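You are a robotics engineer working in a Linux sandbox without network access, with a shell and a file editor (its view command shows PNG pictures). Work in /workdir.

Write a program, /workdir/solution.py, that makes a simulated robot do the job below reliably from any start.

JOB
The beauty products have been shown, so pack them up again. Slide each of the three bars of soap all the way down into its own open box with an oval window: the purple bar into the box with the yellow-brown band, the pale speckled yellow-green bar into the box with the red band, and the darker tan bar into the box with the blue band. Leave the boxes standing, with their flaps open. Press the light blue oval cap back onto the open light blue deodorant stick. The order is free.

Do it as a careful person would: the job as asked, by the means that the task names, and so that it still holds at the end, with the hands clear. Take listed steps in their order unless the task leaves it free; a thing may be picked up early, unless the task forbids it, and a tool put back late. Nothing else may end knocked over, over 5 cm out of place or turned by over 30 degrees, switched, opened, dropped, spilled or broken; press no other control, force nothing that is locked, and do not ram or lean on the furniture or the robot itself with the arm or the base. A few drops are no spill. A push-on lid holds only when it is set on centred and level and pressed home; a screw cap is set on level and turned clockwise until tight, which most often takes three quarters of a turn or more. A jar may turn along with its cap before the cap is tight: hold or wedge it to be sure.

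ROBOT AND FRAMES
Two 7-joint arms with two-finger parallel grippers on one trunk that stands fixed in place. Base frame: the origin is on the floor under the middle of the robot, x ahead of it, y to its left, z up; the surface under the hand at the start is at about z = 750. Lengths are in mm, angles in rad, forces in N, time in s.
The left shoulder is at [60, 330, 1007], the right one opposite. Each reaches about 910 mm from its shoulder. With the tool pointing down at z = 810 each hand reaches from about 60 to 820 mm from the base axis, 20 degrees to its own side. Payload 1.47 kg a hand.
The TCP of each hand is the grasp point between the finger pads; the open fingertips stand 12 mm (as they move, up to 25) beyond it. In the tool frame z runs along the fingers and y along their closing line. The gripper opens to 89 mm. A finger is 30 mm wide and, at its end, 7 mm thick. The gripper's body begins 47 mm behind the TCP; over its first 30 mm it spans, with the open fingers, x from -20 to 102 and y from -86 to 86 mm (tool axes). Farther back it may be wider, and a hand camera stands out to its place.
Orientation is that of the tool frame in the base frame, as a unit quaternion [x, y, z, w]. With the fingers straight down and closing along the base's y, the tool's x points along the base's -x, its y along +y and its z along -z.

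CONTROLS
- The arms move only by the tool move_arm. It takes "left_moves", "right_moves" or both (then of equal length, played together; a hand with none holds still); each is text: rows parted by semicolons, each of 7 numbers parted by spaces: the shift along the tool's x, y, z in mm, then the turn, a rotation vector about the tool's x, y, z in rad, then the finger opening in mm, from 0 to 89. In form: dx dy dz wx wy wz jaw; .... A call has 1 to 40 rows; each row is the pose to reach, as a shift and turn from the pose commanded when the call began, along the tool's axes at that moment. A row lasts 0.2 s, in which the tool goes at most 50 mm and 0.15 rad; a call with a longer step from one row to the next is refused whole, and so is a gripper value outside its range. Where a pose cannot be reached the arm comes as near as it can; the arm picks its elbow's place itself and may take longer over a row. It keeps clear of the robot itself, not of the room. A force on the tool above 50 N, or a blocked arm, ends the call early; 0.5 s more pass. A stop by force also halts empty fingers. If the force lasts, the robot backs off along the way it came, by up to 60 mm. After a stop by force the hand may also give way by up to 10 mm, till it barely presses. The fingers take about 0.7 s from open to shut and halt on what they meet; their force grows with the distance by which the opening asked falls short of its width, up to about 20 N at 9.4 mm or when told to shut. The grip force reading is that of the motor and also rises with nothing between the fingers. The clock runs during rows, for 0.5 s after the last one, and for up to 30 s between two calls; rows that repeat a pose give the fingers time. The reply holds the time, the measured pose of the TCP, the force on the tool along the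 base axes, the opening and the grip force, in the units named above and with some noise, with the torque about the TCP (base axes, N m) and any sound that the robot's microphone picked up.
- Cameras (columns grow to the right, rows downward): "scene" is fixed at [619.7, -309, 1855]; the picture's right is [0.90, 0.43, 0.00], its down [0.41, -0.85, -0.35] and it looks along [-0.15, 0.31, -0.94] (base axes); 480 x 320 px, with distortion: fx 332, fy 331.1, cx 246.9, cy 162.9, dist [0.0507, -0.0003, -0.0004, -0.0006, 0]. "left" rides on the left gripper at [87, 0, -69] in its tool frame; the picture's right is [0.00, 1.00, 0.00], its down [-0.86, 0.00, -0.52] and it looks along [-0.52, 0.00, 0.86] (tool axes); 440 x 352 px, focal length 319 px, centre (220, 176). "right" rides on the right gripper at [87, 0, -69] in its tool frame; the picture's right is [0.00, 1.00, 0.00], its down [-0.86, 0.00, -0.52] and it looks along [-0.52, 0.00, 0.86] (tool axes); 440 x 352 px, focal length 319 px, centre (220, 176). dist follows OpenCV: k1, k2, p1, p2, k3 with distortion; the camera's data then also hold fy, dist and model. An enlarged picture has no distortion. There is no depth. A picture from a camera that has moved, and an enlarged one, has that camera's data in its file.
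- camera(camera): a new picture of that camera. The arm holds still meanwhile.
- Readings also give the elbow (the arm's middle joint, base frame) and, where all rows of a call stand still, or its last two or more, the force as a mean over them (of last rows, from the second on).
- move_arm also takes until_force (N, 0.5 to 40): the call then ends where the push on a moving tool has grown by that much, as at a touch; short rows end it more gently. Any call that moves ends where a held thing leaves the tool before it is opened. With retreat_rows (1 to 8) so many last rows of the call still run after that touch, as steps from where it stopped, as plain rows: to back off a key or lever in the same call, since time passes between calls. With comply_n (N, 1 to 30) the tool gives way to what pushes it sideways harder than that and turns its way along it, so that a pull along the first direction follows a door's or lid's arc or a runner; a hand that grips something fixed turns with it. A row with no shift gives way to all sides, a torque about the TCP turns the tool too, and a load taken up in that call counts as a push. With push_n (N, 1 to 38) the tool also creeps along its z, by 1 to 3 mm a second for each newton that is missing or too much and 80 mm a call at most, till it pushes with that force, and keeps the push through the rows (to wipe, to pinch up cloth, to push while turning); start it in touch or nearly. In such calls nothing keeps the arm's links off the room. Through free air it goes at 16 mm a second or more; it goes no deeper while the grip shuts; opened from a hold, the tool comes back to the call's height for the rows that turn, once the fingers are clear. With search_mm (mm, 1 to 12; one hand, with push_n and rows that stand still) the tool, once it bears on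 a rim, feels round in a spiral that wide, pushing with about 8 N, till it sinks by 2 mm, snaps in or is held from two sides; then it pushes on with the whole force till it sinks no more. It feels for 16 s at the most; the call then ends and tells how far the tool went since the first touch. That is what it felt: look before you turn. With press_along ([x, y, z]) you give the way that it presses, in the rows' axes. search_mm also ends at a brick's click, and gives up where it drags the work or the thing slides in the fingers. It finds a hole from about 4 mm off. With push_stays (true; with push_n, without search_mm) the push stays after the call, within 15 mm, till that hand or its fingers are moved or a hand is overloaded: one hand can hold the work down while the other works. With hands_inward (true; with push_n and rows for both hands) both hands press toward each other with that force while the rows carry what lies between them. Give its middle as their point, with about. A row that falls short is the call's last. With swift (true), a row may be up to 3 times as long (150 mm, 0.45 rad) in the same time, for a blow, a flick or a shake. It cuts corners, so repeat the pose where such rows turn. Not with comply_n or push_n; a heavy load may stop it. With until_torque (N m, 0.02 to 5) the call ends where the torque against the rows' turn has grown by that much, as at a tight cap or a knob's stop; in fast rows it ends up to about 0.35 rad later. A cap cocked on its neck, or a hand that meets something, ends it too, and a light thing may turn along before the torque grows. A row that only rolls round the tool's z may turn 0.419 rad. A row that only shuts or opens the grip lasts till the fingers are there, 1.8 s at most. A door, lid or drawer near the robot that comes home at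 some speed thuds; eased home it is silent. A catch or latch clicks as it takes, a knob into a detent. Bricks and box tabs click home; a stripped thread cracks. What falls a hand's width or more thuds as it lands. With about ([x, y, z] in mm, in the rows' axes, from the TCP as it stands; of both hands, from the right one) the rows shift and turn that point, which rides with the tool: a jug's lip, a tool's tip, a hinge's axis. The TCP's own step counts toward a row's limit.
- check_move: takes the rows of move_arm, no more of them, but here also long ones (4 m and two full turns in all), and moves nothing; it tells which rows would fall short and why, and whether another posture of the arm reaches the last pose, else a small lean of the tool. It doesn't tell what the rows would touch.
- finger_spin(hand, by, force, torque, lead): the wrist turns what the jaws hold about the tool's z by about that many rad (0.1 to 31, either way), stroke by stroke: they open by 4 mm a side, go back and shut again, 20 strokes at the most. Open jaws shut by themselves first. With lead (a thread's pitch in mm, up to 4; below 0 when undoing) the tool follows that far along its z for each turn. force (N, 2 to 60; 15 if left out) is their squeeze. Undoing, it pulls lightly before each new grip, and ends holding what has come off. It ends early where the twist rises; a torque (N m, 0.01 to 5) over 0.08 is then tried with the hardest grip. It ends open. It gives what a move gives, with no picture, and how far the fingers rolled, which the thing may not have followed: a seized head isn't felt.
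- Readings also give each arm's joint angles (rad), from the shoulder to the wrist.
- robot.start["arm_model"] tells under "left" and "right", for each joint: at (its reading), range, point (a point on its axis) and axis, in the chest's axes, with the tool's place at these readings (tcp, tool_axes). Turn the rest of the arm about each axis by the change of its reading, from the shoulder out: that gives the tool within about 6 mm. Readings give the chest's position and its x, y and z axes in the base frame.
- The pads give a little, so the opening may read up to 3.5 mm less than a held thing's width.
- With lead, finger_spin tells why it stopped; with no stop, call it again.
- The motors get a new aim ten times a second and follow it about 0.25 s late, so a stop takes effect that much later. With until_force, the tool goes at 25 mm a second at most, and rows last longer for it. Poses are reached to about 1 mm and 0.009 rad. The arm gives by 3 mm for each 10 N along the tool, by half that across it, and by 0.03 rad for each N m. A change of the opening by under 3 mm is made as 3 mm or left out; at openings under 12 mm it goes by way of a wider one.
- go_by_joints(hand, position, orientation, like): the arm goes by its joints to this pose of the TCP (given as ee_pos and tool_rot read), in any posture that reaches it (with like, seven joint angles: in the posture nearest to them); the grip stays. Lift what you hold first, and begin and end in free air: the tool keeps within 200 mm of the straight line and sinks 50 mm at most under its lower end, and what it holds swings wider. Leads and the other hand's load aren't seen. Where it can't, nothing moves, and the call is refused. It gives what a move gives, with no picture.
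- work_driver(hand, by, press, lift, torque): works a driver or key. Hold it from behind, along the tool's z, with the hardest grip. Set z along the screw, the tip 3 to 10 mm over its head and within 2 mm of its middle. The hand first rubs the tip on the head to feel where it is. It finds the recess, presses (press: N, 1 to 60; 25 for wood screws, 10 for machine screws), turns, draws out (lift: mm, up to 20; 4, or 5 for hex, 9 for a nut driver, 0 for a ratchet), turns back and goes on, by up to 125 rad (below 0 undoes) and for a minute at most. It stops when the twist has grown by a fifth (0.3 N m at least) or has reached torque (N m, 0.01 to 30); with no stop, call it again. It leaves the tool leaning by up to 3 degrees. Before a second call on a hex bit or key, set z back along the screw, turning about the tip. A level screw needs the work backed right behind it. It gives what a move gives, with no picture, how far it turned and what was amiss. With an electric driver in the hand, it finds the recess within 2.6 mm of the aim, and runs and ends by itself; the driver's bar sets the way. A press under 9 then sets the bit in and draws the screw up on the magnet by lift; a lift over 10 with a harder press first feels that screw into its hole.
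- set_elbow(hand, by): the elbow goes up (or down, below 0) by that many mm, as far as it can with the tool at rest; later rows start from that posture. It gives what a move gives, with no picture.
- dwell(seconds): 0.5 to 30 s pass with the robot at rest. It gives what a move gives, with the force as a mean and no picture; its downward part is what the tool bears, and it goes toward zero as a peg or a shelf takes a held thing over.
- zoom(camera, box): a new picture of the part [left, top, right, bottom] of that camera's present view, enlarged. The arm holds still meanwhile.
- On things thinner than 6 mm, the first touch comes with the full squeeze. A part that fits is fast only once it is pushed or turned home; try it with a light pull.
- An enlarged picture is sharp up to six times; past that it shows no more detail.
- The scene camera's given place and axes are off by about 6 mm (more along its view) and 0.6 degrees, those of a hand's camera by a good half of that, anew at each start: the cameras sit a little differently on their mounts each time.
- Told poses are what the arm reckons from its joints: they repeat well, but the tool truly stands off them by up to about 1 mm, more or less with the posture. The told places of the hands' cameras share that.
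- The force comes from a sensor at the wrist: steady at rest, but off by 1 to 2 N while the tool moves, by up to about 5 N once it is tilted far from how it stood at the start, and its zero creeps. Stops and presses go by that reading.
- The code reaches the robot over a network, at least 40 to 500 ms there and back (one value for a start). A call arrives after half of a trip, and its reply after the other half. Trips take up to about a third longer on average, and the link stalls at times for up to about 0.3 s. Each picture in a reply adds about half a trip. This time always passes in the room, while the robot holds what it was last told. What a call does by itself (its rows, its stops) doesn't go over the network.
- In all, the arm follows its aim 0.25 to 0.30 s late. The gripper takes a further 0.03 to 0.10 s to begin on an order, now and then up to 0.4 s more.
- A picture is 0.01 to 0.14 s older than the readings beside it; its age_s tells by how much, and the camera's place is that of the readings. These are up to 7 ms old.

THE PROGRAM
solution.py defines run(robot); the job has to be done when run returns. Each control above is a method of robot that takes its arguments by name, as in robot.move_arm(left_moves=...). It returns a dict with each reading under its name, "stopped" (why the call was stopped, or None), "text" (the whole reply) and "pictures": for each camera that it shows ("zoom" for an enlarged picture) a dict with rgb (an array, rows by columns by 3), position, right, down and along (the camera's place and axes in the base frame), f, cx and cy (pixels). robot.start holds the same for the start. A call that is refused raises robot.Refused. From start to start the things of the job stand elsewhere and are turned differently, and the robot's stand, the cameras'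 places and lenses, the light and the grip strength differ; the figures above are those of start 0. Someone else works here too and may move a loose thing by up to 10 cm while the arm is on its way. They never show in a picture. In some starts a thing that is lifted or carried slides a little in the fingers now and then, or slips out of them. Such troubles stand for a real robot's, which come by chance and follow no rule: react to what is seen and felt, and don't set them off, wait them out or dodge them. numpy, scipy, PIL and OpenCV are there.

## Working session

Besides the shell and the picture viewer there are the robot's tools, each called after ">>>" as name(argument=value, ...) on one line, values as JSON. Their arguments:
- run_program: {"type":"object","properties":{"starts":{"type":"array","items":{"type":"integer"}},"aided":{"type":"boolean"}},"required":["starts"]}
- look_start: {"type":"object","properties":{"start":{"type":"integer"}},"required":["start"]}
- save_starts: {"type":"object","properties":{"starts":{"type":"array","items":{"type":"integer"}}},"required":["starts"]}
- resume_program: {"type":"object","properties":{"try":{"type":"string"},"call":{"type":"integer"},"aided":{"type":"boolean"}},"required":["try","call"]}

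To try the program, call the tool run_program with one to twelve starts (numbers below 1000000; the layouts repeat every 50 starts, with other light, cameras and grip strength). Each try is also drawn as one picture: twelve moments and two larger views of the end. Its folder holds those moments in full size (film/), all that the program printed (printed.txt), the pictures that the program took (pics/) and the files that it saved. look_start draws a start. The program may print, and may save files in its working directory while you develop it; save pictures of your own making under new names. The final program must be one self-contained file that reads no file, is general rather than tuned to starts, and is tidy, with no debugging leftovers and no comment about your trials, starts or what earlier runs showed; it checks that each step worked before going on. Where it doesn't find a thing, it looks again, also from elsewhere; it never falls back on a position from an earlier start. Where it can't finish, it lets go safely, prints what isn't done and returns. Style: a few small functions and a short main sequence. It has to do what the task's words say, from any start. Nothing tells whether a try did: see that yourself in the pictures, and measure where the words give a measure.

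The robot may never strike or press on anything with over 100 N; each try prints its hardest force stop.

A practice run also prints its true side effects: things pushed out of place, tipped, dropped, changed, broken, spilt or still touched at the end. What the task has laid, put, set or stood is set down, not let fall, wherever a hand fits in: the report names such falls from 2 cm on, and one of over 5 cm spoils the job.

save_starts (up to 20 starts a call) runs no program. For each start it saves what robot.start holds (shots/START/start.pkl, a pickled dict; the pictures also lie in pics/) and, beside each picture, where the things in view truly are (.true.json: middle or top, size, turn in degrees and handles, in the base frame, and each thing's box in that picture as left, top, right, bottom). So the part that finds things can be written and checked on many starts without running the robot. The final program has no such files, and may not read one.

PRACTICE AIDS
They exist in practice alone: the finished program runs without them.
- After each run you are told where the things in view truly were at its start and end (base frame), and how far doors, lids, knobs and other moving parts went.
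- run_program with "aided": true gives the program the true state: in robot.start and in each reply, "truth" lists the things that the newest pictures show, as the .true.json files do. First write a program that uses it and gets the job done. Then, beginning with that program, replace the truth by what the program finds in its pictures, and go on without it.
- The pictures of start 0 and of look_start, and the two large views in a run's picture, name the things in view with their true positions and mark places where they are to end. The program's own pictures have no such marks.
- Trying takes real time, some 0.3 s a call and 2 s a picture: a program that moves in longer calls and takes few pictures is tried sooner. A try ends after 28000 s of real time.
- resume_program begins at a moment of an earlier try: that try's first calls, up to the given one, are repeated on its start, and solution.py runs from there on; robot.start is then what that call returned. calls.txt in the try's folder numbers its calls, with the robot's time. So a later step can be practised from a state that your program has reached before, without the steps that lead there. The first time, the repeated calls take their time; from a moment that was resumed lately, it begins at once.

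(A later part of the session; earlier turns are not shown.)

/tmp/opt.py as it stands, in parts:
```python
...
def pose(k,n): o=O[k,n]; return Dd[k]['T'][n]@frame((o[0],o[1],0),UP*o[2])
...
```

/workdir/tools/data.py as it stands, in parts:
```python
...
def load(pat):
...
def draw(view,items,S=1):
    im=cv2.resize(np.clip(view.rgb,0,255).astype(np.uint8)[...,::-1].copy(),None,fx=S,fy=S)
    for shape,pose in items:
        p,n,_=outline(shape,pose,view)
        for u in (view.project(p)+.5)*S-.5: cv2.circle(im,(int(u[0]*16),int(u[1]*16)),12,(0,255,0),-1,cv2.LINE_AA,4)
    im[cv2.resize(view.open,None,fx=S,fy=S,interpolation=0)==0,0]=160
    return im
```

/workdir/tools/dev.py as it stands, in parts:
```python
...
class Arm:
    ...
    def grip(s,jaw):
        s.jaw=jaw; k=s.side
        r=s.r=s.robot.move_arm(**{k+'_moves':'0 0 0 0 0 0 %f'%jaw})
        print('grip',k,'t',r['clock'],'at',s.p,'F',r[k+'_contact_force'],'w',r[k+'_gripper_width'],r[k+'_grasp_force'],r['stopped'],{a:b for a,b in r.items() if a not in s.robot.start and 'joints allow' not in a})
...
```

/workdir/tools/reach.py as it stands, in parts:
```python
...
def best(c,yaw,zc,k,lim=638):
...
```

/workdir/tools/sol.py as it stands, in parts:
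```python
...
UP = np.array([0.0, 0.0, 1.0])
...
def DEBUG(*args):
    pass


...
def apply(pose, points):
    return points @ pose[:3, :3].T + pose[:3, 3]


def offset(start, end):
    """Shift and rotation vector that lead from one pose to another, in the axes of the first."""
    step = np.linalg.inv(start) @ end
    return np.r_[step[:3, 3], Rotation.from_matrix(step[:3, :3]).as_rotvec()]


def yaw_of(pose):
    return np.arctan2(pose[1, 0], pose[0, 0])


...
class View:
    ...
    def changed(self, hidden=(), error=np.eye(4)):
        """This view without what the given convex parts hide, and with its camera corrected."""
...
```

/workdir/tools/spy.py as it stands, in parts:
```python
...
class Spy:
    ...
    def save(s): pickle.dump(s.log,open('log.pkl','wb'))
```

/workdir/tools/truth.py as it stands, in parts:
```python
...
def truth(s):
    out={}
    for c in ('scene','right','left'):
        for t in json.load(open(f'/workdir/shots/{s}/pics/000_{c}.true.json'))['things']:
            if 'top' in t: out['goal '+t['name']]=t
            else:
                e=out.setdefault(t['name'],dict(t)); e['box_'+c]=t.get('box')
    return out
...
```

```bash
cd /workdir; cat src/60_plan.py src/70_act.py; cat tools/spy.py tools/plansim.py tools/build.sh tools/data.py
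```

```text
# ---------------------------------------------------------------- choosing hand and grip

Grip = namedtuple("Grip", "tool width back cost")   # tool: in the thing's frame; back: the way in is sideways by that
Plan = namedtuple("Plan", "cost arm grip item target end")   # end: the item's pose, in the target's frame if any
RELAY = 2.0   # the cost of setting a thing down on the way, to take it anew


@cache
def grips(shape):
    """Ways to take a thing by its top, across its thickness or across its ends."""
    found, depth = [], 18 if shape.kind == "cap" else 14
    for quarter, lean, back in product(range(4), np.radians([0, 15, 30, 45, 55, 62]), (0, -35, 35)):
        heading, ends = quarter * np.pi / 2, quarter % 2
        width = shape.size[1 - ends]
        for shift in (0,) if ends else (0, 15 - shape.size[0] / 2):
            corner = UP * (shape.size[2] - depth) + level(heading) * shift
            tool = tool_pose(corner, heading, lean) @ frame((15 * np.clip(lean / 0.3, -1, 1), 0, -fingertip(width)))
            found.append(Grip(tool, width, back, 0.7 * lean ** 2 + 0.6 * ends + abs(shift) / 30 + abs(back) / 100))
    return found


def opening(grip):
    return min(grip.width + 22, OPEN)


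def way_in(tool, back):
    """The poses by which the hand comes down to a grip, sideways under an overhang if need be."""
    outside = frame(level(heading_of(tool)) * back + UP * 3) @ tool
    return [raised(outside, 30), outside, tool]


def crowding(obstacles, points, tool, back=0):
    """The cost of how near these points of hand and load come to anything on their way in and out."""
    high, outside, _ = way_in(tool, back)
    swept = np.vstack([apply(pose, points) for pose in (tool, outside, high, raised(high, 30), raised(high, 60))])
    gaps = obstacles.query(swept[swept[:, 2] < CLEAR + 5], distance_upper_bound=15)[0]
    return (15 - gaps.min(initial=15)) ** 2 / 25 + 0.02 * (gaps < 5).sum()


def plan_carry(arms, item, target, ends, obstacles):
    """The cheapest way to carry an item to one of the end poses in one grip."""
    options, best = [], Plan(np.inf, *[None] * 5)
    tools = np.array([grip.tool for grip in grips(item.shape)])
    for arm, end in product(arms, ends):
        goal = target.pose @ end if target else end
        low = np.array([item.pose @ tools, goal @ tools])
        high = low.copy()
        high[..., 2, 3] = CLEAR + item.shape.size[2] + 15
        strain = np.maximum(arm.strain(low), arm.strain(high)).sum(axis=0)
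        options += [(cost + grip.cost, arm, grip, end, goal) for cost, grip in zip(strain, grips(item.shape))]
    for cost, arm, grip, end, goal in sorted(options, key=lambda option: option[0]):
        if cost >= best.cost:
            break
        points = np.vstack([hand(opening(grip)), apply(np.linalg.inv(grip.tool), item.shape.points)])
        cost += crowding(obstacles[0], points, item.pose @ grip.tool, grip.back)
        if cost < best.cost:
            cost += crowding(obstacles[1], points, goal @ grip.tool)
        if cost < best.cost:
            best = Plan(cost, arm, grip, item, target, end)
    return best


def free_spots(scene, obstacles, count=8):
    """Open places on the cloth among the things, for setting one down."""
    spots = GRID[::12, ::12].reshape(-1, 3)
    spots = spots[scene.field.find_simplex(spots[:, :2]) >= 0]
    room = np.minimum(obstacles.query(spots + UP * 10)[0], obstacles.query(spots + UP * 60)[0])
    merit = np.minimum(room, 90) - 0.1 * np.hypot(spots[:, 0] - 450, spots[:, 1])
    return [spots[i] for i in np.argsort(-merit) if room[i] > 55][:count]


def plan_job(arms, scene, item, target):
    """The next carry that brings an item home: there at once, or to a place where it can be taken anew."""
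    around, beside = scene.obstacles(item), scene.obstacles(item, target)
    seats = [frame(UP * SEAT[target.shape.kind], UP * turn) for turn in (0, np.pi)]
    best = plan_carry(arms, item, target, seats, (around, beside))
    for spot, yaw in product(free_spots(scene, around) if best.cost > RELAY else [], np.arange(6) * np.pi / 6):
        poses = [frame(spot, UP * (yaw + turn)) for turn in (0, np.pi)]
        first = plan_carry(arms, item, None, poses, (around, around))
        if first.cost + RELAY < best.cost:
            then = plan_carry(arms, Thing(item.name, item.shape, first.end), target, seats, (around, beside))
            best = min(best, first._replace(cost=first.cost + RELAY + then.cost), key=lambda plan: plan.cost)
    return best


# ---------------------------------------------------------------- handling

TOUCH = 4.0   # N


def pick(plan, scene):
    arm, grip, item, planned = plan.arm, plan.grip, plan.item, plan.item.pose
    if not arm.calibrated and inspect([arm], item, scene) is not None:
        raise Replan
    arm.jaw = opening(grip)
    locate(arm, item, scene, item.pose @ grip.tool)
    if np.abs(offset(planned, item.pose) / (8, 8, 8, 0.15, 0.15, 0.15)).max() > 1:
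        raise Trouble(f"the {item.name} has been moved")
    high, outside, tool = way_in(item.pose @ grip.tool, grip.back)
    arm.travel(high)
    if not arm.move(outside, tool, stride=4, until_force=TOUCH + 1):
        arm.move(outside, high, stride=10)
        raise Trouble(f"the fingers met something on their way to the {item.name}")
    arm.set_jaw(0)
    if abs(arm.read("gripper_width") + 1 - grip.width) > 4:
        arm.set_jaw(opening(grip))
        arm.move(outside, high, stride=10)
        raise Trouble(f"the fingers missed the {item.name}")
    error = offset(tool, arm.pose) * (1, 0, 1, 0, 1, 0)
    arm.jaw, arm.load = grip.width, Thing(item.name, item.shape, np.linalg.inv(grip.tool @ frame(error[:3], error[3:])))
    arm.move(outside, high, stride=12)


def holding(arm, pose):
    """The tool pose that puts the load at that pose."""
    return pose @ np.linalg.inv(arm.load.pose)


def let_go(arm, scene):
    scene.things[arm.load.name].pose = arm.pose @ arm.load.pose
    arm.set_jaw(min(arm.jaw + 8, OPEN))
    arm.move(raised(arm.aim, 25), stride=10)


def set_down(arm, scene, pose, back=0):
    """Lower the load at that pose until the table bears it."""
    look_at(arm, arm.load, scene)
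    high, outside, tool = way_in(holding(arm, pose), back)
    arm.travel(high)
    arm.move(raised(outside, 3), raised(tool, 6), stride=8)
    if arm.move(raised(tool, -8), stride=1, until_force=TOUCH):
        DEBUG("no touch")
    scene.things[arm.load.name].pose = pose
    arm.set_jaw(min(arm.jaw + 22, OPEN))
    arm.move(raised(outside, 3), high, stride=10)


def line_up(arm, target, scene, seat):
    """Bring the load just over the target's mouth, and correct by pictures; tells whether the target is still there."""
    entry = raised(seat, target.shape.size[2] + 7 - seat[2, 3])
    arm.travel(holding(arm, target.pose @ entry))
    for _ in range(3):
        view = look_at(arm, target, scene)
        if outline(target.shape, target.pose, view)[2] > 0.3:
            found = fit(target.shape, target.pose, [view], NEARLY_FIXED, reaches=(2, 1.5, 1, 1))
            DEBUG("entry", arm, target, view, found)
            if found.support < 0.5:
                return False
            target.pose = found.pose
        error = offset(arm.pose @ arm.load.pose, target.pose @ entry)
        DEBUG("error", error)
        arm.move(arm.aim @ np.linalg.inv(arm.pose) @ holding(arm, target.pose @ entry), stride=10)
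        if np.abs(error / (1, 1, 3, 0.02, 0.02, 0.02)).max() < 1:
            break
    return True


def enter(plan, scene):
    """Lower the load into the box or over the stick as far as the fingers may go."""
    arm, target = plan.arm, plan.target
    mouth = TABLE + target.shape.size[2]
    for _ in range(4):
        locate(arm, target, scene, holding(arm, target.pose @ plan.end))
        tool = holding(arm, target.pose @ plan.end)
        if not np.isfinite(arm.strain(tool)):
            raise Trouble(f"the {target.name} is out of the {arm.side} hand's reach")
        if not line_up(arm, target, scene, plan.end):
            continue
        if target.shape.kind == "box":
            depth = apply(arm.aim, np.vstack(fingers(arm.jaw)))[:, 2].min() - mouth - 4.5
        else:
            depth = arm.aim[2, 3] - tool[2, 3]
        start = arm.aim
        arm.move(raised(start, -depth), stride=1.4, until_force=TOUCH)
        inside = mouth - (arm.pose @ arm.load.pose)[2, 3]
        DEBUG("inside", inside, arm.reply)
        if inside > 16:
            return
        print(f"the {arm.load.name} caught on the {target.name}")
        arm.move(raised(start, 5), stride=5)
    raise Trouble(f"the {arm.load.name} would not go to the {target.name}")


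def press(arm, depth, force):
    """Push straight down; tells whether something snapped in."""
    heard = [arm.reply.get("heard")]
    arm.move(raised(arm.aim, -depth), stride=1.0, until_force=force)
    DEBUG("press", arm.reply)
    return any(heard + [arm.reply.get("heard")])


def is_home(plan, scene):
    """Whether the item's top shows where it is when the item is home."""
    arm, item, target = plan.arm, plan.item, plan.target
    del scene.things[item.name]
    arm.jaw = OPEN
    view = locate(arm, target, scene, target.pose @ plan.end @ plan.grip.tool)
    DEBUG("home", plan, view)
    return True


def carry_out(plan, scene):
    """Do one carry; tells whether the item is home after it."""
    arm = plan.arm
    pick(plan, scene)
    try:
        if plan.target is None:
            set_down(arm, scene, plan.end)
            return False
        enter(plan, scene)
    except Dropped:
        raise
    except Trouble:
        set_down(arm, scene, plan.item.pose, plan.grip.back)
        raise
    if plan.item.shape.kind == "cap":
        press(arm, 12, 15)
    let_go(arm, scene)
    return is_home(plan, scene)


def run(robot):
    arms = left, right = Arm(robot, "left"), Arm(robot, "right")
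    left.other, right.other = right, left
    scene, todo = Scene(), dict(JOBS)
    for _ in range(16):
        try:
            wanted = [name for pair in todo.items() for name in pair if name not in scene.things]
            if wanted and scene.sweeps < 4:
                survey(arms, scene, wanted)
                if scene.sweeps == 1:
                    scene.field = Delaunay([thing.pose[:2, 3] for thing in scene.things.values()])
                continue
            plans = [plan_job(arms, scene, scene.things[item], scene.things[target])
                     for item, target in todo.items() if item in scene.things and target in scene.things]
            plan = min(plans, key=lambda plan: plan.cost, default=None)
            if plan is None or plan.cost == np.inf:
                break
            DEBUG("plan", plan, scene)
            if carry_out(plan, scene):
                del todo[plan.item.name]
        except Replan:
            pass
        except Dropped as dropped:
            print(f"the {dropped} slipped out of the fingers")
            del scene.things[str(dropped)]
            plan.arm.set_jaw(OPEN)
        except Trouble as trouble:
            print(trouble)
    for arm in arms:
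        arm.go(arm.outpost(*HOME))
    for item, target in todo.items():
        print(f"not done: the {item} is not home at the {target}")
"""Dev wrapper: logs every call into log.txt / log.pkl."""
import pickle,numpy as np
class Spy:
    def __init__(s,robot):
        s.robot=robot; s.start=robot.start; s.Refused=robot.Refused; s.f=open('log.txt','w'); s.n=0; s.log=[('start',{},robot.start)]; s.truth={}
        s.note(robot.start)
    def note(s,r):
        for t in r.get('truth',[]):
            if 'centre' in t: s.truth[t['name']]=t
    def __getattr__(s,name):
        def call(**kw):
            r=getattr(s.robot,name)(**kw); s.n+=1; s.log.append((name,kw,r)); s.note(r)
            side='left' if 'left_moves' in kw else 'right'
            a={k:(v if 'moves' not in k else '%d rows'%(v.count(';')+1)) for k,v in kw.items()}
            x={k:v for k,v in r.items() if k not in s.start and 'joints allow' not in k}
            b=[r.get(side+k) for k in ('_ee_pos','_contact_force','_gripper_width','_joint angles')] if name=='move_arm' else ''
            print(s.n,r.get('clock'),name,a,b,r.get('stopped') or '',x or '',file=s.f,flush=True)
            return r
        return call
    def save(s): pickle.dump(s.log,open('log.pkl','wb'))
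"""Offline: plan all layouts with true poses and true clutter boxes."""
import sys,time; sys.path.insert(0,'/workdir/tools')
from layouts import *
from truth import start
import sol
MY=dict(zip(NAMES,['purple soap','speckled soap','tan soap','cap','yellow-brown box','red box','blue box','stick']))
EXTRA={(2,'mint soap box'):None,(5,'deodorant cap'):(470,240),(20,'deodorant cap'):(729,159),(34,'deodorant cap'):(726,156),(35,'deodorant cap'):(728,158),(43,'deodorant cap'):(470,340)}
class R: pass
def setup(s):
    r=R(); r.start=start(s); arms=Arm(r,'left'),Arm(r,'right'); sc=Scene(); L=layout(s)
    for (k,n),p in EXTRA.items():
        if k==s and p: L[n]=standing(*p,-np.pi/2)
    for n,p in L.items(): sc.things[MY[n]]=Thing(MY[n],THINGS[MY[n]][0],p)
    pts=[]
    for n,t in truth(s).items():
        if 'soap' not in n and 'deod' not in n and 'centre' in t and 'size' in t and 'foot_top_z' in t:
            a,b,_=t['size']; pts.append(apply(standing(*t['centre'][:2],np.radians(t.get('yaw',0)),0),filling(block((-a/2,a/2),(-b/2,b/2),t['foot_top_z']),8)))
    sc.clutter=np.vstack(pts); sc.field=Delaunay([t.pose[:2,3] for t in sc.things.values()])
    return arms,sc
def describe(p):
    t=p.grip.tool
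    return f"{p.item.name[:3]}:{p.arm.side[0]}{'E' if p.grip.width>40 else 'T'}{np.degrees(np.arcsin(t[2,0])):.0f}{'b' if p.grip.back else ''}{'' if p.target else '>%d,%d'%tuple(p.end[:2,3])}({p.cost:.1f})"
def plans(s):
    arms,sc=setup(s); todo={a:b for a,b in JOBS.items() if a in sc.things and b in sc.things}; out=[]
    while todo and len(out)<9:
        p=min((plan_job(arms,sc,sc.things[a],sc.things[b]) for a,b in todo.items()),key=lambda p:p.cost)
        if p.cost==np.inf: print(s,'STUCK',todo); break
        out.append((p,p.item.pose@p.grip.tool,(p.target.pose@p.end if p.target else p.end)@p.grip.tool))
        if p.target: del todo[p.item.name]; del sc.things[p.item.name]
        else: p.item.pose=p.end
    return out
if __name__=='__main__':
    for s in eval(sys.argv[1]):
        t=time.time(); P=plans(s); print(s,' '.join(describe(p[0]) for p in P),'%.0fs'%(time.time()-t),flush=True)
cd /workdir; cat src/[0-9]*.py > tools/sol.py
import sys; sys.path.insert(0,'/workdir/tools')
import pickle,glob,numpy as np,cv2
from sol import *
from mont import mont
def to_view(p,tool=None,jaw=89):
    pose=np.eye(4); pose[:3]=np.column_stack([p[k] for k in ("right","down","along","position")]); pose[:3,:3]=Rotation.from_matrix(pose[:3,:3]).as_matrix()
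    v=View(p['rgb'],pose,p['f'],(p['cx'],p['cy']))
    return v.changed([apply(pose@np.linalg.inv(MOUNT),f) for f in fingers(jaw)])
def load(pat):
    out={}
    for f in sorted(glob.glob('/workdir/runs/'+pat)):
        d=pickle.load(open(f,'rb')); T={}
        for t in d.get('truth',[])+[t for L in d.get('looks',[]) for t in L['truth']]:
            if t['name'].endswith(('soap','soap box','deodorant cap','stick')):
                c=t.get('centre') or t['top']; T[t['name']]=standing(c[0],c[1],np.radians(t['yaw']))
        d['T']=T; out[f.split('/')[3]]=d
    return out
def draw(view,items,S=1):
    im=cv2.resize(np.clip(view.rgb,0,255).astype(np.uint8)[...,::-1].copy(),None,fx=S,fy=S)
    for shape,pose in items:
        p,n,_=outline(shape,pose,view)
        for u in (view.project(p)+.5)*S-.5: cv2.circle(im,(int(u[0]*16),int(u[1]*16)),12,(0,255,0),-1,cv2.LINE_AA,4)
    im[cv2.resize(view.open,None,fx=S,fy=S,interpolation=0)==0,0]=160
    return im
```

```bash
cd /workdir; cat tools/layouts.py tools/truth.py tools/mont.py; python - <<'E'
import sys; sys.path.insert(0,'tools')
from truth import *
for n,t in truth(0).items(): print(n,t)
E
```

```text
import sys; sys.path.insert(0,'/workdir/tools')
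from data import *
from truth import truth
NAMES=['lavender soap','mint soap','oatmeal soap','deodorant cap','lavender soap box','mint soap box','oatmeal soap box','deodorant stick']
def shp(n): return CAP if 'cap' in n else STICK if 'stick' in n else box_shape(85.2 if 'mint' in n else 87.7) if 'box' in n else soap_shape(77.8 if 'mint' in n else 80.1)
def layout(s):
    T=truth(s); out={}
    for n in NAMES:
        t=T.get(n) or T.get('goal '+n)
        if t: c=t.get('centre') or t['top']; out[n]=standing(c[0],c[1],np.radians(t['yaw']))
    return out
import json,pickle,numpy as np
def truth(s):
    out={}
    for c in ('scene','right','left'):
        for t in json.load(open(f'/workdir/shots/{s}/pics/000_{c}.true.json'))['things']:
            if 'top' in t: out['goal '+t['name']]=t
            else:
                e=out.setdefault(t['name'],dict(t)); e['box_'+c]=t.get('box')
    return out
def start(s): return pickle.load(open(f'/workdir/shots/{s}/start.pkl','rb'))
import cv2,numpy as np,sys
def mont(files,out,cols=2,scale=1.0,labels=None):
    ims=[f if isinstance(f,np.ndarray) else cv2.imread(f) for f in files]
    ims=[cv2.resize(i,None,fx=scale,fy=scale,interpolation=cv2.INTER_CUBIC if scale>1 else cv2.INTER_AREA) for i in ims]
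    h=max(i.shape[0] for i in ims); w=max(i.shape[1] for i in ims)
    rows=(len(ims)+cols-1)//cols
    o=np.zeros((rows*h,cols*w,3),np.uint8)
    for k,i in enumerate(ims):
        if labels: cv2.putText(i,str(labels[k]),(5,18),0,0.55,(0,255,255),2)
        o[k//cols*h:k//cols*h+i.shape[0],k%cols*w:k%cols*w+i.shape[1]]=i
    cv2.imwrite(out,o)
if __name__=='__main__':
    f=sys.argv[4:]
    mont(f,sys.argv[1],int(sys.argv[2]),float(sys.argv[3]),[x.split('/')[-1][:-4] for x in f])
lavender soap {'name': 'lavender soap', 'centre': [310.0, -29.0, 778.0], 'size': [81.0, 25.0, 56.0], 'yaw': -149.0, 'tilt': 0, 'foot_top_z': [750.0, 806.0], 'box': [196, 160, 219, 174], 'box_scene': [196, 160, 219, 174], 'box_right': [286, 0, 343, 58], 'box_left': None}
goal lavender soap box {'name': 'lavender soap box', 'top': [468.0, -132.0, 752.0], 'size': [84.0, 28.0], 'yaw': -87.0}
mint soap {'name': 'mint soap', 'centre': [374.0, -346.0, 778.0], 'size': [78.0, 25.0, 56.0], 'yaw': -69.0, 'tilt': 0, 'foot_top_z': [750.0, 806.0], 'box': [167, 248, 183, 276], 'box_scene': [167, 248, 183, 276], 'box_right': [0, 48, 56, 95], 'box_left': None}
goal mint soap box {'name': 'mint soap box', 'top': [772.0, 24.0, 752.0], 'size': [82.0, 28.0], 'yaw': -81.0}
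oatmeal soap {'name': 'oatmeal soap', 'centre': [310.0, 131.0, 778.0], 'size': [81.0, 25.0, 56.0], 'yaw': 44.0, 'tilt': 0, 'foot_top_z': [750.0, 806.0], 'box': [215, 120, 240, 139], 'box_scene': [215, 120, 240, 139], 'box_right': None, 'box_left': [136, 0, 164, 11]}
goal oatmeal soap box {'name': 'oatmeal soap box', 'top': [614.0, -137.0, 752.0], 'size': [84.0, 28.0], 'yaw': 85.0}
deodorant stick {'name': 'deodorant stick', 'centre': [877.0, 238.0, 802.0], 'size': [56.0, 28.0, 105.0], 'yaw': 126.0, 'tilt': 0, 'foot_top_z': [750.0, 855.0], 'box': [383, 155, 405, 179], 'box_scene': [383, 155, 405, 179], 'box_right': None, 'box_left': [223, 325, 251, 352]}
lavender soap box flap {'name': 'lavender soap box flap', 'centre': [499.0, -130.0, 823.0], 'handles': [[514.0, -129.0, 828.0]], 'moves': 'turns', 'axis': [-0.06, 1.0, 0.0], 'pivot': [484.0, -131.0, 817.0], 'now': 160.0, 'shut_open': [0.0, 160.0], 'box': [232, 201, 252, 229], 'box_scene': [232, 201, 252, 229], 'box_right': [170, 179, 247, 210], 'box_left': None}
deodorant cap {'name': 'deodorant cap', 'centre': [520.0, 240.0, 767.0], 'size': [57.0, 28.0, 34.0], 'yaw': -90.0, 'tilt': 0, 'foot_top_z': [750.0, 783.0], 'box': [287, 120, 299, 138], 'box_scene': [287, 120, 299, 138], 'box_right': None, 'box_left': [220, 152, 269, 185]}
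lavender soap box {'name': 'lavender soap box', 'centre': [468.0, -132.0, 783.0], 'size': [88.0, 32.0, 66.0], 'yaw': -87.0, 'tilt': 0, 'foot_top_z': [750.0, 816.0], 'box': [223, 197, 243, 229], 'box_scene': [223, 197, 243, 229], 'box_right': [166, 130, 246, 183], 'box_left': None}
oatmeal soap box flap {'name': 'oatmeal soap box flap', 'centre': [583.0, -135.0, 823.0], 'handles': [[568.0, -133.0, 828.0]], 'moves': 'turns', 'axis': [-0.08, -1.0, 0.0], 'pivot': [598.0, -136.0, 817.0], 'now': 160.0, 'shut_open': [0.0, 160.0], 'box': [255, 213, 277, 243], 'box_scene': [255, 213, 277, 243], 'box_right': [172, 240, 241, 255], 'box_left': None}
body butter jar lid {'name': 'body butter jar lid', 'centre': [667.0, 310.0, 808.0], 'size': [57.0, 57.0, 12.0], 'yaw': -76.0, 'tilt': 0, 'foot_top_z': [802.0, 814.0], 'box': [333, 116, 350, 132], 'box_scene': [333, 116, 350, 132], 'box_right': None, 'box_left': [272, 260, 316, 296]}
oatmeal soap box {'name': 'oatmeal soap box', 'centre': [614.0, -137.0, 783.0], 'size': [88.0, 32.0, 66.0], 'yaw': 85.0, 'tilt': 0, 'foot_top_z': [750.0, 816.0], 'box': [262, 218, 286, 251], 'box_scene': [262, 218, 286, 251], 'box_right': [173, 219, 239, 271], 'box_left': [0, 214, 9, 241]}
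body butter jar {'name': 'body butter jar', 'centre': [667.0, 310.0, 780.0], 'size': [56.0, 56.0, 60.0], 'yaw': -76.0, 'tilt': 0, 'foot_top_z': [750.0, 810.0], 'box': [330, 123, 347, 138], 'box_scene': [330, 123, 347, 138], 'box_right': None, 'box_left': [267, 235, 312, 274]}
perfume vial {'name': 'perfume vial', 'centre': [571.0, -207.0, 758.0], 'size': [16.0, 16.0, 81.0], 'yaw': -93.0, 'tilt': 90, 'foot_top_z': [749.0, 767.0], 'box': [240, 241, 264, 258], 'box_scene': [240, 241, 264, 258], 'box_right': [151, 184, 165, 234], 'box_left': None}
perfume sample box flap {'name': 'perfume sample box flap', 'centre': [573.0, -261.0, 759.0], 'handles': [[573.0, -261.0, 768.0]], 'moves': 'turns', 'axis': [-0.06, -1.0, 0.0], 'pivot': [573.0, -261.0, 750.0], 'now': 0.0, 'shut_open': [0.0, 160.0], 'box_scene': None, 'box_right': [92, 206, 149, 216], 'box_left': None}
```

```bash
cd /workdir; cat > tools/harness.py <<'E'
"""Dev harness: runs tools/sol.py with a spy and a DEBUG hook that writes dbg.txt and pictures."""
import sys,time,traceback; sys.path.insert(0,'/workdir/tools')
import pickle,numpy as np,cv2
import sol
from sol import *
from spy import Spy
from data import draw
from mont import mont
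np.set_printoptions(precision=2,suppress=True,linewidth=160)
TN={'purple soap':'lavender soap','speckled soap':'mint soap','tan soap':'oatmeal soap','cap':'deodorant cap','yellow-brown box':'lavender soap box','red box':'mint soap box','blue box':'oatmeal soap box','stick':'deodorant stick'}
def xyz(p): return '(%.1f %.1f %.1f | %.1f tilt %.1f)'%(*p[:3,3],np.degrees(yaw_of(p)),np.degrees(np.arccos(min(1,p[2,2]))))
def describe(p):
    t=p.grip.tool
    return f"{p.item.name}:{p.arm.side[0]}{'E' if p.grip.width>40 else 'T'}{np.degrees(np.arcsin(t[2,0])):.0f}{'b' if p.grip.back else ''}{'' if p.target else '>%d,%d'%tuple(p.end[:2,3])}({p.cost:.1f})"
def main(robot,entry=None):
    spy=Spy(robot); f=open('dbg.txt','w'); ims=[]; t0=time.process_time()
    def vs(shape,pose):
        c=apply(pose,UP*shape.size[2]/2); best=None
        for n,t in spy.truth.items():
            if n in TN.values():
                d=np.linalg.norm(c-t['centre'])
                if best is None or d<best[0]: best=(d,n,c-t['centre'],(np.degrees(yaw_of(pose))-t['yaw']+90)%180-90,t['tilt'])
        return '' if best is None else ' vs %s %s dyaw %.1f tilt %d'%(best[1],np.round(best[2],1),best[3],best[4])
    def pic(label,view,items):
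        im=draw(view,items); ims.append(im); cv2.putText(im,'%d %s'%(spy.n,label),(5,18),0,0.55,(0,255,255),2); cv2.imwrite('d%03d_%s.jpg'%(spy.n,label.split()[0]),im)
    def D(what,*a):
        def p(*x): print(spy.n,'t%.0f cpu%.0f'%(next(r['clock'] for _,_,r in spy.log[::-1] if 'clock' in r),time.process_time()-t0),what,*x,file=f,flush=True)
        if what=='inspect':
            side,thing,views,fits,found=a
            p(side,thing.shape.kind,'%.2f %.2f -> %.2f'%(fits[0].support,fits[1].support,found.support),xyz(found.pose),'err',offset(np.eye(4),found.camera_error)*(1,1,1,57,57,57),vs(thing.shape,found.pose))
            for i,v in enumerate(views): pic('inspect%d'%i,v.changed(error=found.camera_error),[(thing.shape,found.pose)])
        elif what=='found': p(a[0].name,'%.2f'%a[1],vs(a[0].shape,a[0].pose))
        elif what=='held':
            arm,view,held=a; p('%.2f'%held.support,offset(arm.pose@arm.load.pose,held.pose)*(1,1,1,57,57,57),xyz(held.pose),vs(arm.load.shape,held.pose)); pic('held',view,[(arm.load.shape,held.pose)])
        elif what in('locate','entry'):
            arm,thing,view,found=a; p(thing.name,'%.2f'%found.support,offset(thing.pose,found.pose)*(1,1,1,57,57,57),vs(thing.shape,found.pose)); pic(what,view,[(thing.shape,found.pose)])
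        elif what=='error': p(a[0]*(1,1,1,57,57,57))
        elif what in('inside','press'):
            r=a[-1]; p(*a[:-1],{k:v for k,v in r.items() if k in('stopped','heard') or 'contact' in k})
        elif what=='plan':
            p(describe(a[0])); print(spy.n,describe(a[0])); pickle.dump((a[1].clutter,{n:t.pose for n,t in a[1].things.items()}),open('scene%03d.pkl'%spy.n,'wb'))
        elif what=='pic': pic(a[0],a[1],a[2]); p(a[0])
        else: p(*a)
    sol.DEBUG=D
    try: (entry or sol.run)(spy)
    except Exception: print(traceback.format_exc()[-900:])
    finally: spy.save(); print('calls',spy.n,'cpu %.0f'%(time.process_time()-t0))
E
cat > solution.py <<'E'
import sys; sys.path.insert(0,'/workdir/tools')
import harness
def run(robot): harness.main(robot)
E
sed -i 's/    DEBUG("home", plan, view)/    DEBUG("pic", "home", view, [(item.shape, target.pose @ plan.end)])/' src/70_act.py
sh tools/build.sh; python -c "import solution"
```

```text
(no output)
```

>>> run_program(starts=[0], aided=true)

```text
start 0: the program ran to its end; ended at 1118 s after 654 calls; force stops 0; side effects: none; picture: runs/013_start0/film.png
truly, at the start (base frame, mm): lavender soap middle [310.0, -29.0, 778.0], turned -149.0 degrees; lavender soap box top [468.0, -132.0, 752.0], turned -87.0 degrees; mint soap middle [374.0, -346.0, 778.0], turned -69.0 degrees; mint soap box top [772.0, 24.0, 752.0], turned -81.0 degrees; oatmeal soap middle [310.0, 131.0, 778.0], turned 44.0 degrees; oatmeal soap box top [614.0, -137.0, 752.0], turned 85.0 degrees; deodorant stick middle [877.0, 238.0, 802.0], turned 126.0 degrees; lavender soap box flap middle [499.0, -130.0, 823.0], turned to 160.0 degrees (shut 0.0, open 160.0); deodorant cap middle [520.0, 240.0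, 767.0], turned -90.0 degrees; lavender soap box middle [468.0, -132.0, 783.0], turned -87.0 degrees; oatmeal soap box flap middle [583.0, -135.0, 823.0], turned to 160.0 degrees (shut 0.0, open 160.0); body butter jar lid middle [667.0, 310.0, 808.0], turned -76.0 degrees; oatmeal soap box middle [614.0, -137.0, 783.0], turned 85.0 degrees; body butter jar middle [667.0, 310.0, 780.0], turned -76.0 degrees; perfume vial middle [571.0, -207.0, 758.0], turned -93.0 degrees; perfume sample box flap middle [573.0, -261.0, 759.0], turned to 0.0 degrees (shut 0.0, open 160.0)
truly, at the end (base frame, mm): lavender soap middle [467.0, -131.0, 780.0], turned -87.0 degrees; mint soap middle [378.0, -332.0, 778.0], turned -67.0 degrees; mint soap box top [771.0, 26.0, 752.0], turned -79.0 degrees; oatmeal soap middle [614.0, -136.0, 780.0], turned 86.0 degrees; deodorant stick middle [877.0, 238.0, 802.0], turned 126.0 degrees; silk hydrangea bunch middle [732.0, -469.0, 876.0], turned -90.0 degrees; yellow cage lid middle [595.0, -398.0, 835.0], turned to -0.0 degrees (shut 0.0, open 105.0); black cage lid middle [625.0, -500.0, 844.0], turned to -0.0 degrees (shut 0.0, open 105.0)
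truly, parts that move: lavender soap box flap turns from 0 (shut) to 160 (open) degrees: 160 at the start, 160 to 160 on the way, 160 at the end; oatmeal soap box flap turns from 0 (shut) to 160 (open) degrees: 160 at the start, 160 to 160 on the way, 160 at the end; perfume sample box flap turns from 0 (shut) to 160 (open) degrees: 0 at the start, 0 to 0 on the way, 0 at the end; yellow cage lid turns from 0 (shut) to 105 (open) degrees: -0 at the start, -0 to -0 on the way, -0 at the end; yellow cage hook turns from 0 (shut) to 80 (open) degrees: -0 at the start, -0 to -0 on the way, -0 at the end; mint soap box flap turns from 0 (shut) to 160 (open) degrees: 160 at the start, 160 to 160 on the way, 160 at the end; face oil box flap turns from 0 (shut) to 160 (open) degrees: -0 at the start, -0 to -0 on the way, -0 at the end; face sponge box flap turns from 0 (shut) to 160 (open) degrees: -0 at the start, -0 to -0 on the way, -0 at the end
e speckled soap would not go to the red box
228 speckled soap:lT45(1.0)
the speckled soap caught on the red box
the speckled soap caught on the red box
the speckled soap caught on the red box
the speckled soap caught on the red box
the speckled soap would not go to the red box
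268 speckled soap:lT45(0.9)
the speckled soap caught on the red box
the speckled soap caught on the red box
the speckled soap caught on the red box
the speckled soap caught on the red box
the speckled soap would not go to the red box
310 speckled soap:lT45(0.9)
the speckled soap caught on the red box
the speckled soap caught on the red box
the speckled soap caught on the red box
the speckled soap caught on the red box
the speckled soap would not go to the red box
354 speckled soap:lT45(0.9)
the speckled soap caught on the red box
the speckled soap caught on the red box
the speckled soap caught on the red box
the speckled soap caught on the red box
the speckled soap would not go to the red box
398 speckled soap:lT45(0.8)
the speckled soap caught on the red box
the speckled soap caught on the red box
the speckled soap caught on the red box
the speckled soap caught on the red box
the speckled soap would not go to the red box
442 speckled soap:lT45(0.8)
the speckled soap caught on the red box
the speckled soap caught on the red box
the speckled soap caught on the red box
the speckled soap caught on the red box
the speckled soap would not go to the red box
484 speckled soap:lT45(0.8)
the speckled soap caught on the red box
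the speckled soap caught on the red box
the speckled soap caught on the red box
the speckled soap caught on the red box
the speckled soap would not go to the red box
524 speckled soap:lT45(1.0)
the speckled soap caught on the red box
the speckled soap caught on the red box
the speckled soap caught on the red box
the speckled soap caught on the red box
the speckled soap would not go to the red box
566 speckled soap:lT45(1.0)
the speckled soap caught on the red box
the speckled soap caught on the red box
the speckled soap caught on the red box
the speckled soap caught on the red box
the speckled soap would not go to the red box
608 speckled soap:lT45(1.0)
the speckled soap caught on the red box
the speckled soap caught on the red box
the speckled soap caught on the red box
the speckled soap caught on the red box
the speckled soap would not go to the red box
not done: the speckled soap is not home at the red box
not done: the cap is not home at the stick
calls 654 cpu 129
```

```bash
cd /workdir/runs/013_start0; head -c 9000 dbg.txt | cut -c1-230
```

```text
23 t52 cpu11 inspect left box 0.99 0.97 -> 0.97 (467.6 -131.7 751.9 | -86.4 tilt 0.4) err [ 0.19  1.52  1.1  -0.24  0.05  0.02]  vs lavender soap box [-0.2  0.2  2.3] dyaw 0.6 tilt 0
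28 t66 cpu12 inspect right box 1.00 0.97 -> 0.98 (608.7 -134.3 758.3 | 85.3 tilt 0.2) err [-2.01 -2.33  0.15 -0.3   0.01  0.18]  vs oatmeal soap box [-5.2  2.6  8.7] dyaw 0.3 tilt 0
33 t77 cpu13 inspect left box 0.75 0.83 -> 0.80 (770.3 24.3 748.4 | -81.0 tilt 1.4) err [-0.56  0.51 -0.61  0.08 -0.02 -0.  ]  vs mint soap box [-0.9  0.4 -1.3] dyaw 0.0 tilt 0
33 t77 cpu13 found yellow-brown box 0.13  vs lavender soap box [-0.2  0.2  2.3] dyaw 0.6 tilt 0
33 t77 cpu13 found blue box -0.16  vs oatmeal soap box [-5.2  2.6  8.7] dyaw 0.3 tilt 0
33 t77 cpu13 found red box 0.42  vs mint soap box [-0.9  0.4 -1.3] dyaw 0.0 tilt 0
37 t86 cpu16 inspect left stick 0.96 0.97 -> 0.97 (878.3 236.9 752.1 | 125.7 tilt 0.1) err [ 0.94 -2.83  1.19  0.05  0.02  0.  ]  vs deodorant stick [ 1.3 -1.1  2.1] dyaw -0.3 tilt 0
37 t86 cpu16 found stick -0.05  vs deodorant stick [ 1.3 -1.1  2.1] dyaw -0.3 tilt 0
42 t101 cpu20 inspect right soap 1.00 1.00 -> 1.00 (309.9 132.0 757.5 | 43.8 tilt 0.2) err [ 3.96  2.14  1.58 -0.04  0.08 -0.01]  vs oatmeal soap [-0.2  0.9  7.4] dyaw -0.2 tilt 0
47 t114 cpu21 inspect left soap 1.00 1.00 -> 1.00 (310.2 -28.7 750.0 | 31.0 tilt 0.1) err [-0.49  1.86  0.99 -0.03 -0.    0.01]  vs lavender soap [ 0.2  0.2 -0.1] dyaw 0.0 tilt 0
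52 t126 cpu21 inspect right soap 1.00 1.00 -> 1.00 (374.3 -345.3 754.2 | 110.9 tilt 0.1) err [ 0.09 -1.79 -0.75 -0.06 -0.05 -0.03]  vs mint soap [0.3 0.7 4.1] dyaw -0.1 tilt 0
52 t126 cpu21 found tan soap 0.01  vs oatmeal soap [-0.2  0.9  7.4] dyaw -0.2 tilt 0
52 t126 cpu21 found purple soap 0.27  vs lavender soap [ 0.2  0.2 -0.1] dyaw 0.0 tilt 0
52 t126 cpu21 found speckled soap -0.04  vs mint soap [0.3 0.7 4.1] dyaw -0.1 tilt 0
57 t139 cpu24 inspect left cap 1.00 1.00 -> 1.00 (520.4 240.4 749.1 | 90.0 tilt 0.0) err [ 0.01 -0.23 -0.27  0.02  0.01  0.  ]  vs deodorant cap [ 0.4  0.4 -1.4] dyaw 0.0 tilt 0
57 t139 cpu24 found cap -0.15  vs deodorant cap [ 0.4  0.4 -1.4] dyaw 0.0 tilt 0
57 t139 cpu34 plan tan soap:rT0(0.1)
60 t158 cpu34 locate tan soap 1.00 [ 1.62 -0.23 -0.27  0.05  0.01  0.09]  vs oatmeal soap [1.1 1.9 7.1] dyaw -0.1 tilt 0
66 t169 cpu34 held 0.95 [ 0.67 -0.25 -1.07 -0.03  0.19 -0.  ] (668.7 -139.1 882.4 | 85.3 tilt 0.3)  vs oatmeal soap [0.6 2.8 6.3] dyaw 0.3 tilt 0
66 t169 cpu34 locate blue box 0.42 [ 0.41  2.36 -0.17  0.09 -0.06  0.34]  vs oatmeal soap box [-7.5  3.1  8.5] dyaw 0.7 tilt 0
69 t171 cpu35 held 0.98 [-0.19  0.02 -0.21 -0.03  0.32 -0.06] (676.2 -138.5 883.1 | 85.2 tilt 0.2)  vs oatmeal soap [0.1 3.5 6. ] dyaw 0.2 tilt 0
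69 t171 cpu35 locate blue box 0.98 [-0.07 -0.32  0.17 -0.07 -0.05 -0.05]  vs oatmeal soap box [2.2 2.8 9.1] dyaw 0.3 tilt 0
71 t173 cpu35 held 0.84 [ 0.15  0.    1.56 -0.05  0.56  0.02] (616.3 -135.0 834.3 | 85.4 tilt 0.6)  vs oatmeal soap [0.1 3.3 7.2] dyaw 0.4 tilt 0
71 t173 cpu35 entry blue box 0.77 [ 0.32  0.26 -0.16 -0.    0.01  0.68]  vs oatmeal soap box [2.  3.1 9. ] dyaw 1.0 tilt 0
71 t173 cpu35 error [ 1.14  0.54 -2.02  0.12 -0.46  0.58]
73 t174 cpu35 held 0.84 [-0.18 -0.08 -0.99 -0.03 -0.02  0.01] (615.8 -133.3 831.0 | 85.9 tilt 0.1)  vs oatmeal soap [0.8 3.7 6.9] dyaw -0.1 tilt 1
73 t174 cpu35 entry blue box 0.92 [-0.02  0.79 -0.34  0.01  0.02 -0.36]  vs oatmeal soap box [1.2 3.2 8.6] dyaw 0.6 tilt 0
73 t174 cpu35 error [-0.47  0.7   0.95 -0.11  0.02 -0.28]
75 t183 cpu35 inside 36.7256102311585 {'stopped': None, 'left_contact_force': [0.2, 0.1, -0.5], 'right_contact_force': [0.2, -0.1, -0.8]}
79 t187 cpu35 locate blue box 0.99 [-0.31  0.94 -1.3   0.21 -0.02 -0.11]  vs oatmeal soap box [0.4 2.9 7.3] dyaw 0.5 tilt 0
79 t187 cpu35 pic home
79 t187 cpu44 plan purple soap:rT0(0.1)
81 t199 cpu45 locate purple soap 1.00 [ 1.73  0.76  6.2   0.01 -0.03 -0.14]  vs lavender soap [1.3 1.7 6.1] dyaw -0.1 tilt 0
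87 t209 cpu45 held 1.00 [ 1.05 -0.17 -0.15  0.04  0.11  0.2 ] (407.5 -134.6 883.9 | 93.5 tilt 0.3)  vs lavender soap [-0.3  3.3  5.8] dyaw 0.5 tilt 0
87 t209 cpu45 locate yellow-brown box 0.90 [-2.66 -1.03  6.73  0.14 -0.02  0.01]  vs lavender soap box [-1.4  2.8  9. ] dyaw 0.6 tilt 0
89 t211 cpu45 held 0.94 [-0.11  0.12 -0.08  0.03  0.2  -0.14] (466.7 -130.0 832.2 | 93.4 tilt 0.2)  vs lavender soap [-0.3  3.1  6.1] dyaw 0.4 tilt 0
89 t211 cpu45 entry yellow-brown box 0.87 [-0.26  0.67 -0.35 -0.    0.   -0.15]  vs lavender soap box [-0.8  3.1  8.7] dyaw 0.4 tilt 0
89 t211 cpu45 error [ 0.93 -0.75 -0.23  0.03 -0.23 -0.01]
91 t220 cpu45 inside 37.1464782707784 {'stopped': None, 'left_contact_force': [0.0, -0.1, -0.3], 'right_contact_force': [0.1, 0.1, -0.8]}
95 t224 cpu45 locate yellow-brown box 0.99 [ 0.65  0.18 -0.95 -0.02 -0.07 -0.18]  vs lavender soap box [-0.6  2.5  7.7] dyaw 0.2 tilt 0
95 t224 cpu45 pic home
95 t224 cpu53 plan speckled soap:lT45(1.0)
98 t242 cpu53 locate speckled soap 1.00 [-1.32  0.48 -2.93  0.    0.01  0.1 ]  vs mint soap [ 0.3 -0.7  1.1] dyaw 0.0 tilt 0
104 t253 cpu53 held 1.00 [-0.19  0.17 -0.48 -0.04 -0.09 -0.04] (695.0 113.9 881.7 | 98.8 tilt 1.4)  vs mint soap [-0.3 -0.1  0.6] dyaw -0.2 tilt 1
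104 t253 cpu53 locate red box 0.83 [-0.73  0.21  2.45  0.63 -0.06 -0.14]  vs mint soap box [-1.1  1.2  1.2] dyaw -0.1 tilt 0
106 t255 cpu53 held 1.00 [-0.1   0.04 -0.73  0.03 -0.05  0.03] (771.3 25.0 823.2 | 98.9 tilt 0.7)  vs mint soap [-0.3 -0.9 -0.9] dyaw -0.1 tilt 0
106 t255 cpu54 error [ 0.16 -0.18  1.31  0.04 -0.06 -0.01]
108 t260 cpu54 inside 9.04950507673027 {'stopped': "stopped in row 16 (left hand): the force on the tool changed by as much as was asked; the commanded pose now lies on the row's line, as far along as the tool got", 'left_contact_
111 t263 cpu54 held 0.97 [ 1.23 -0.13 -1.72 -0.03 -0.4  -0.04] (695.2 116.7 880.7 | 98.9 tilt 1.1)  vs mint soap [ 0.7 -3.6 -3.4] dyaw -0.1 tilt 10
111 t263 cpu54 locate red box 0.83 [-0.06 -0.1   0.54  0.37 -0.01  0.23]  vs mint soap box [-1.4  1.2  1.7] dyaw 0.1 tilt 0
113 t265 cpu54 held 0.94 [-0.13 -0.33 -0.9  -0.17 -0.16 -0.2 ] (770.9 26.5 822.7 | 98.9 tilt 0.5)  vs mint soap [ 1.1 -3.7 -4.4] dyaw -0.1 tilt 10
113 t265 cpu54 error [-1.23  0.26  2.31  0.12  0.43  0.26]
115 t266 cpu54 held 0.89 [ 0.03 -0.1  -0.53 -0.09 -0.16 -0.12] (771.8 24.9 825.3 | 99.3 tilt 0.1)  vs mint soap [ 0.9 -3.1 -4.8] dyaw 0.3 tilt 9
115 t266 cpu54 error [ 0.4   0.9  -0.22  0.37  0.11 -0.14]
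117 t270 cpu54 inside -0.17073015970197503 {'stopped': "stopped in row 10 (left hand): the force on the tool changed by as much as was asked; the commanded pose now lies on the row's line, as far along as the tool got", 'left_cont
120 t273 cpu54 held 0.99 [-0.25 -0.28 -0.55 -0.17  0.08 -0.2 ] (695.3 114.8 882.2 | 98.6 tilt 0.5)  vs mint soap [ 1.5 -4.1 -5.9] dyaw -0.4 tilt 9
120 t273 cpu54 locate red box 0.88 [-0.2   0.26  1.37  0.18 -0.04  0.13]  vs mint soap box [-1.3  1.4  3.1] dyaw 0.3 tilt 0
122 t275 cpu54 held 0.94 [-0.05 -0.1  -0.19 -0.09 -0.06 -0.11] (770.5 26.3 825.0 | 98.9 tilt 0.3)  vs mint soap [ 0.6 -3.7 -6.1] dyaw -0.1 tilt 9
122 t275 cpu54 error [-0.88 -0.27  1.38 -0.07 -0.01  0.38]
124 t281 cpu54 inside 10.978798642056972 {'stopped': "stopped in row 18 (left hand): the force on the tool changed by as much as was asked; the commanded pose now lies on the row's line, as far along as the tool got", 'left_contac
127 t284 cpu54 held 0.99 [ 0.12  0.09 -0.11  0.04 -0.04  0.04] (693.8 114.4 881.2 | 99.2 tilt 0.3)  vs mint soap [ 0.9 -4.4 -5.9] dyaw -0.8 tilt 10
127 t284 cpu54 locate red box 0.86 [-0.68 -0.85 -0.22  0.15  0.05  0.48]  vs mint soap box [-1.3  1.9  2.8] dyaw -0.3 tilt 0
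129 t286 cpu54 held 0.92 [ 0.12 -0.1  -0.16 -0.06 -0.09 -0.08] (769.9 26.8 825.4 | 99.2 tilt 0.2)  vs mint soap [ 1.8 -4.3 -5.7] dyaw -0.8 tilt 10
129 t286 cpu54 error [-0.88  0.25  0.84  0.19  0.09  0.5 ]
131 t290 cpu54 inside 0.49118556501343846 {'stopped': "stopped in row 11 (left hand): the force on the tool changed by as much as was asked; the commanded pose now lies on the row's line, as far along as the tool got", 'left_conta
133 t292 cpu54 held 0.89 [-0.13 -0.07 -0.1  -0.05  0.02 -0.06] (769.9 26.3 831.3 | 99.9 tilt 0.3)  vs mint soap [ 1.  -3.8 -6.8] dyaw -0.1 tilt 10
138 t303 cpu59 plan speckled soap:lT45(0.9)
140 t310 cpu59 locate speckled soap 0.74 [ 1.05 -0.3  -0.06 -0.   -0.    1.06]  vs mint soap [ 2.2 -4.6  1.1] dyaw 0.1 tilt 0
146 t320 cpu59 held 1.00 [ 4.75  0.12 -1.83  0.   -0.38  0.  ] (693.6 118.5 882.0 | 99.6 tilt 0.5)  vs mint soap [ 0.6 -0.8 -1.1] dyaw -0.4 tilt 0
146 t320 cpu59 locate red box 0.86 [ 0.22  0.32 -0.81  0.    0.03  0.01]  vs mint soap box [-1.9  1.7  2. ] dyaw -0.2 tilt 0
148 t322 cpu59 held 0.95 [-0.07  0.21 -0.18  0.15  0.09  0.18] (770.7 2
```

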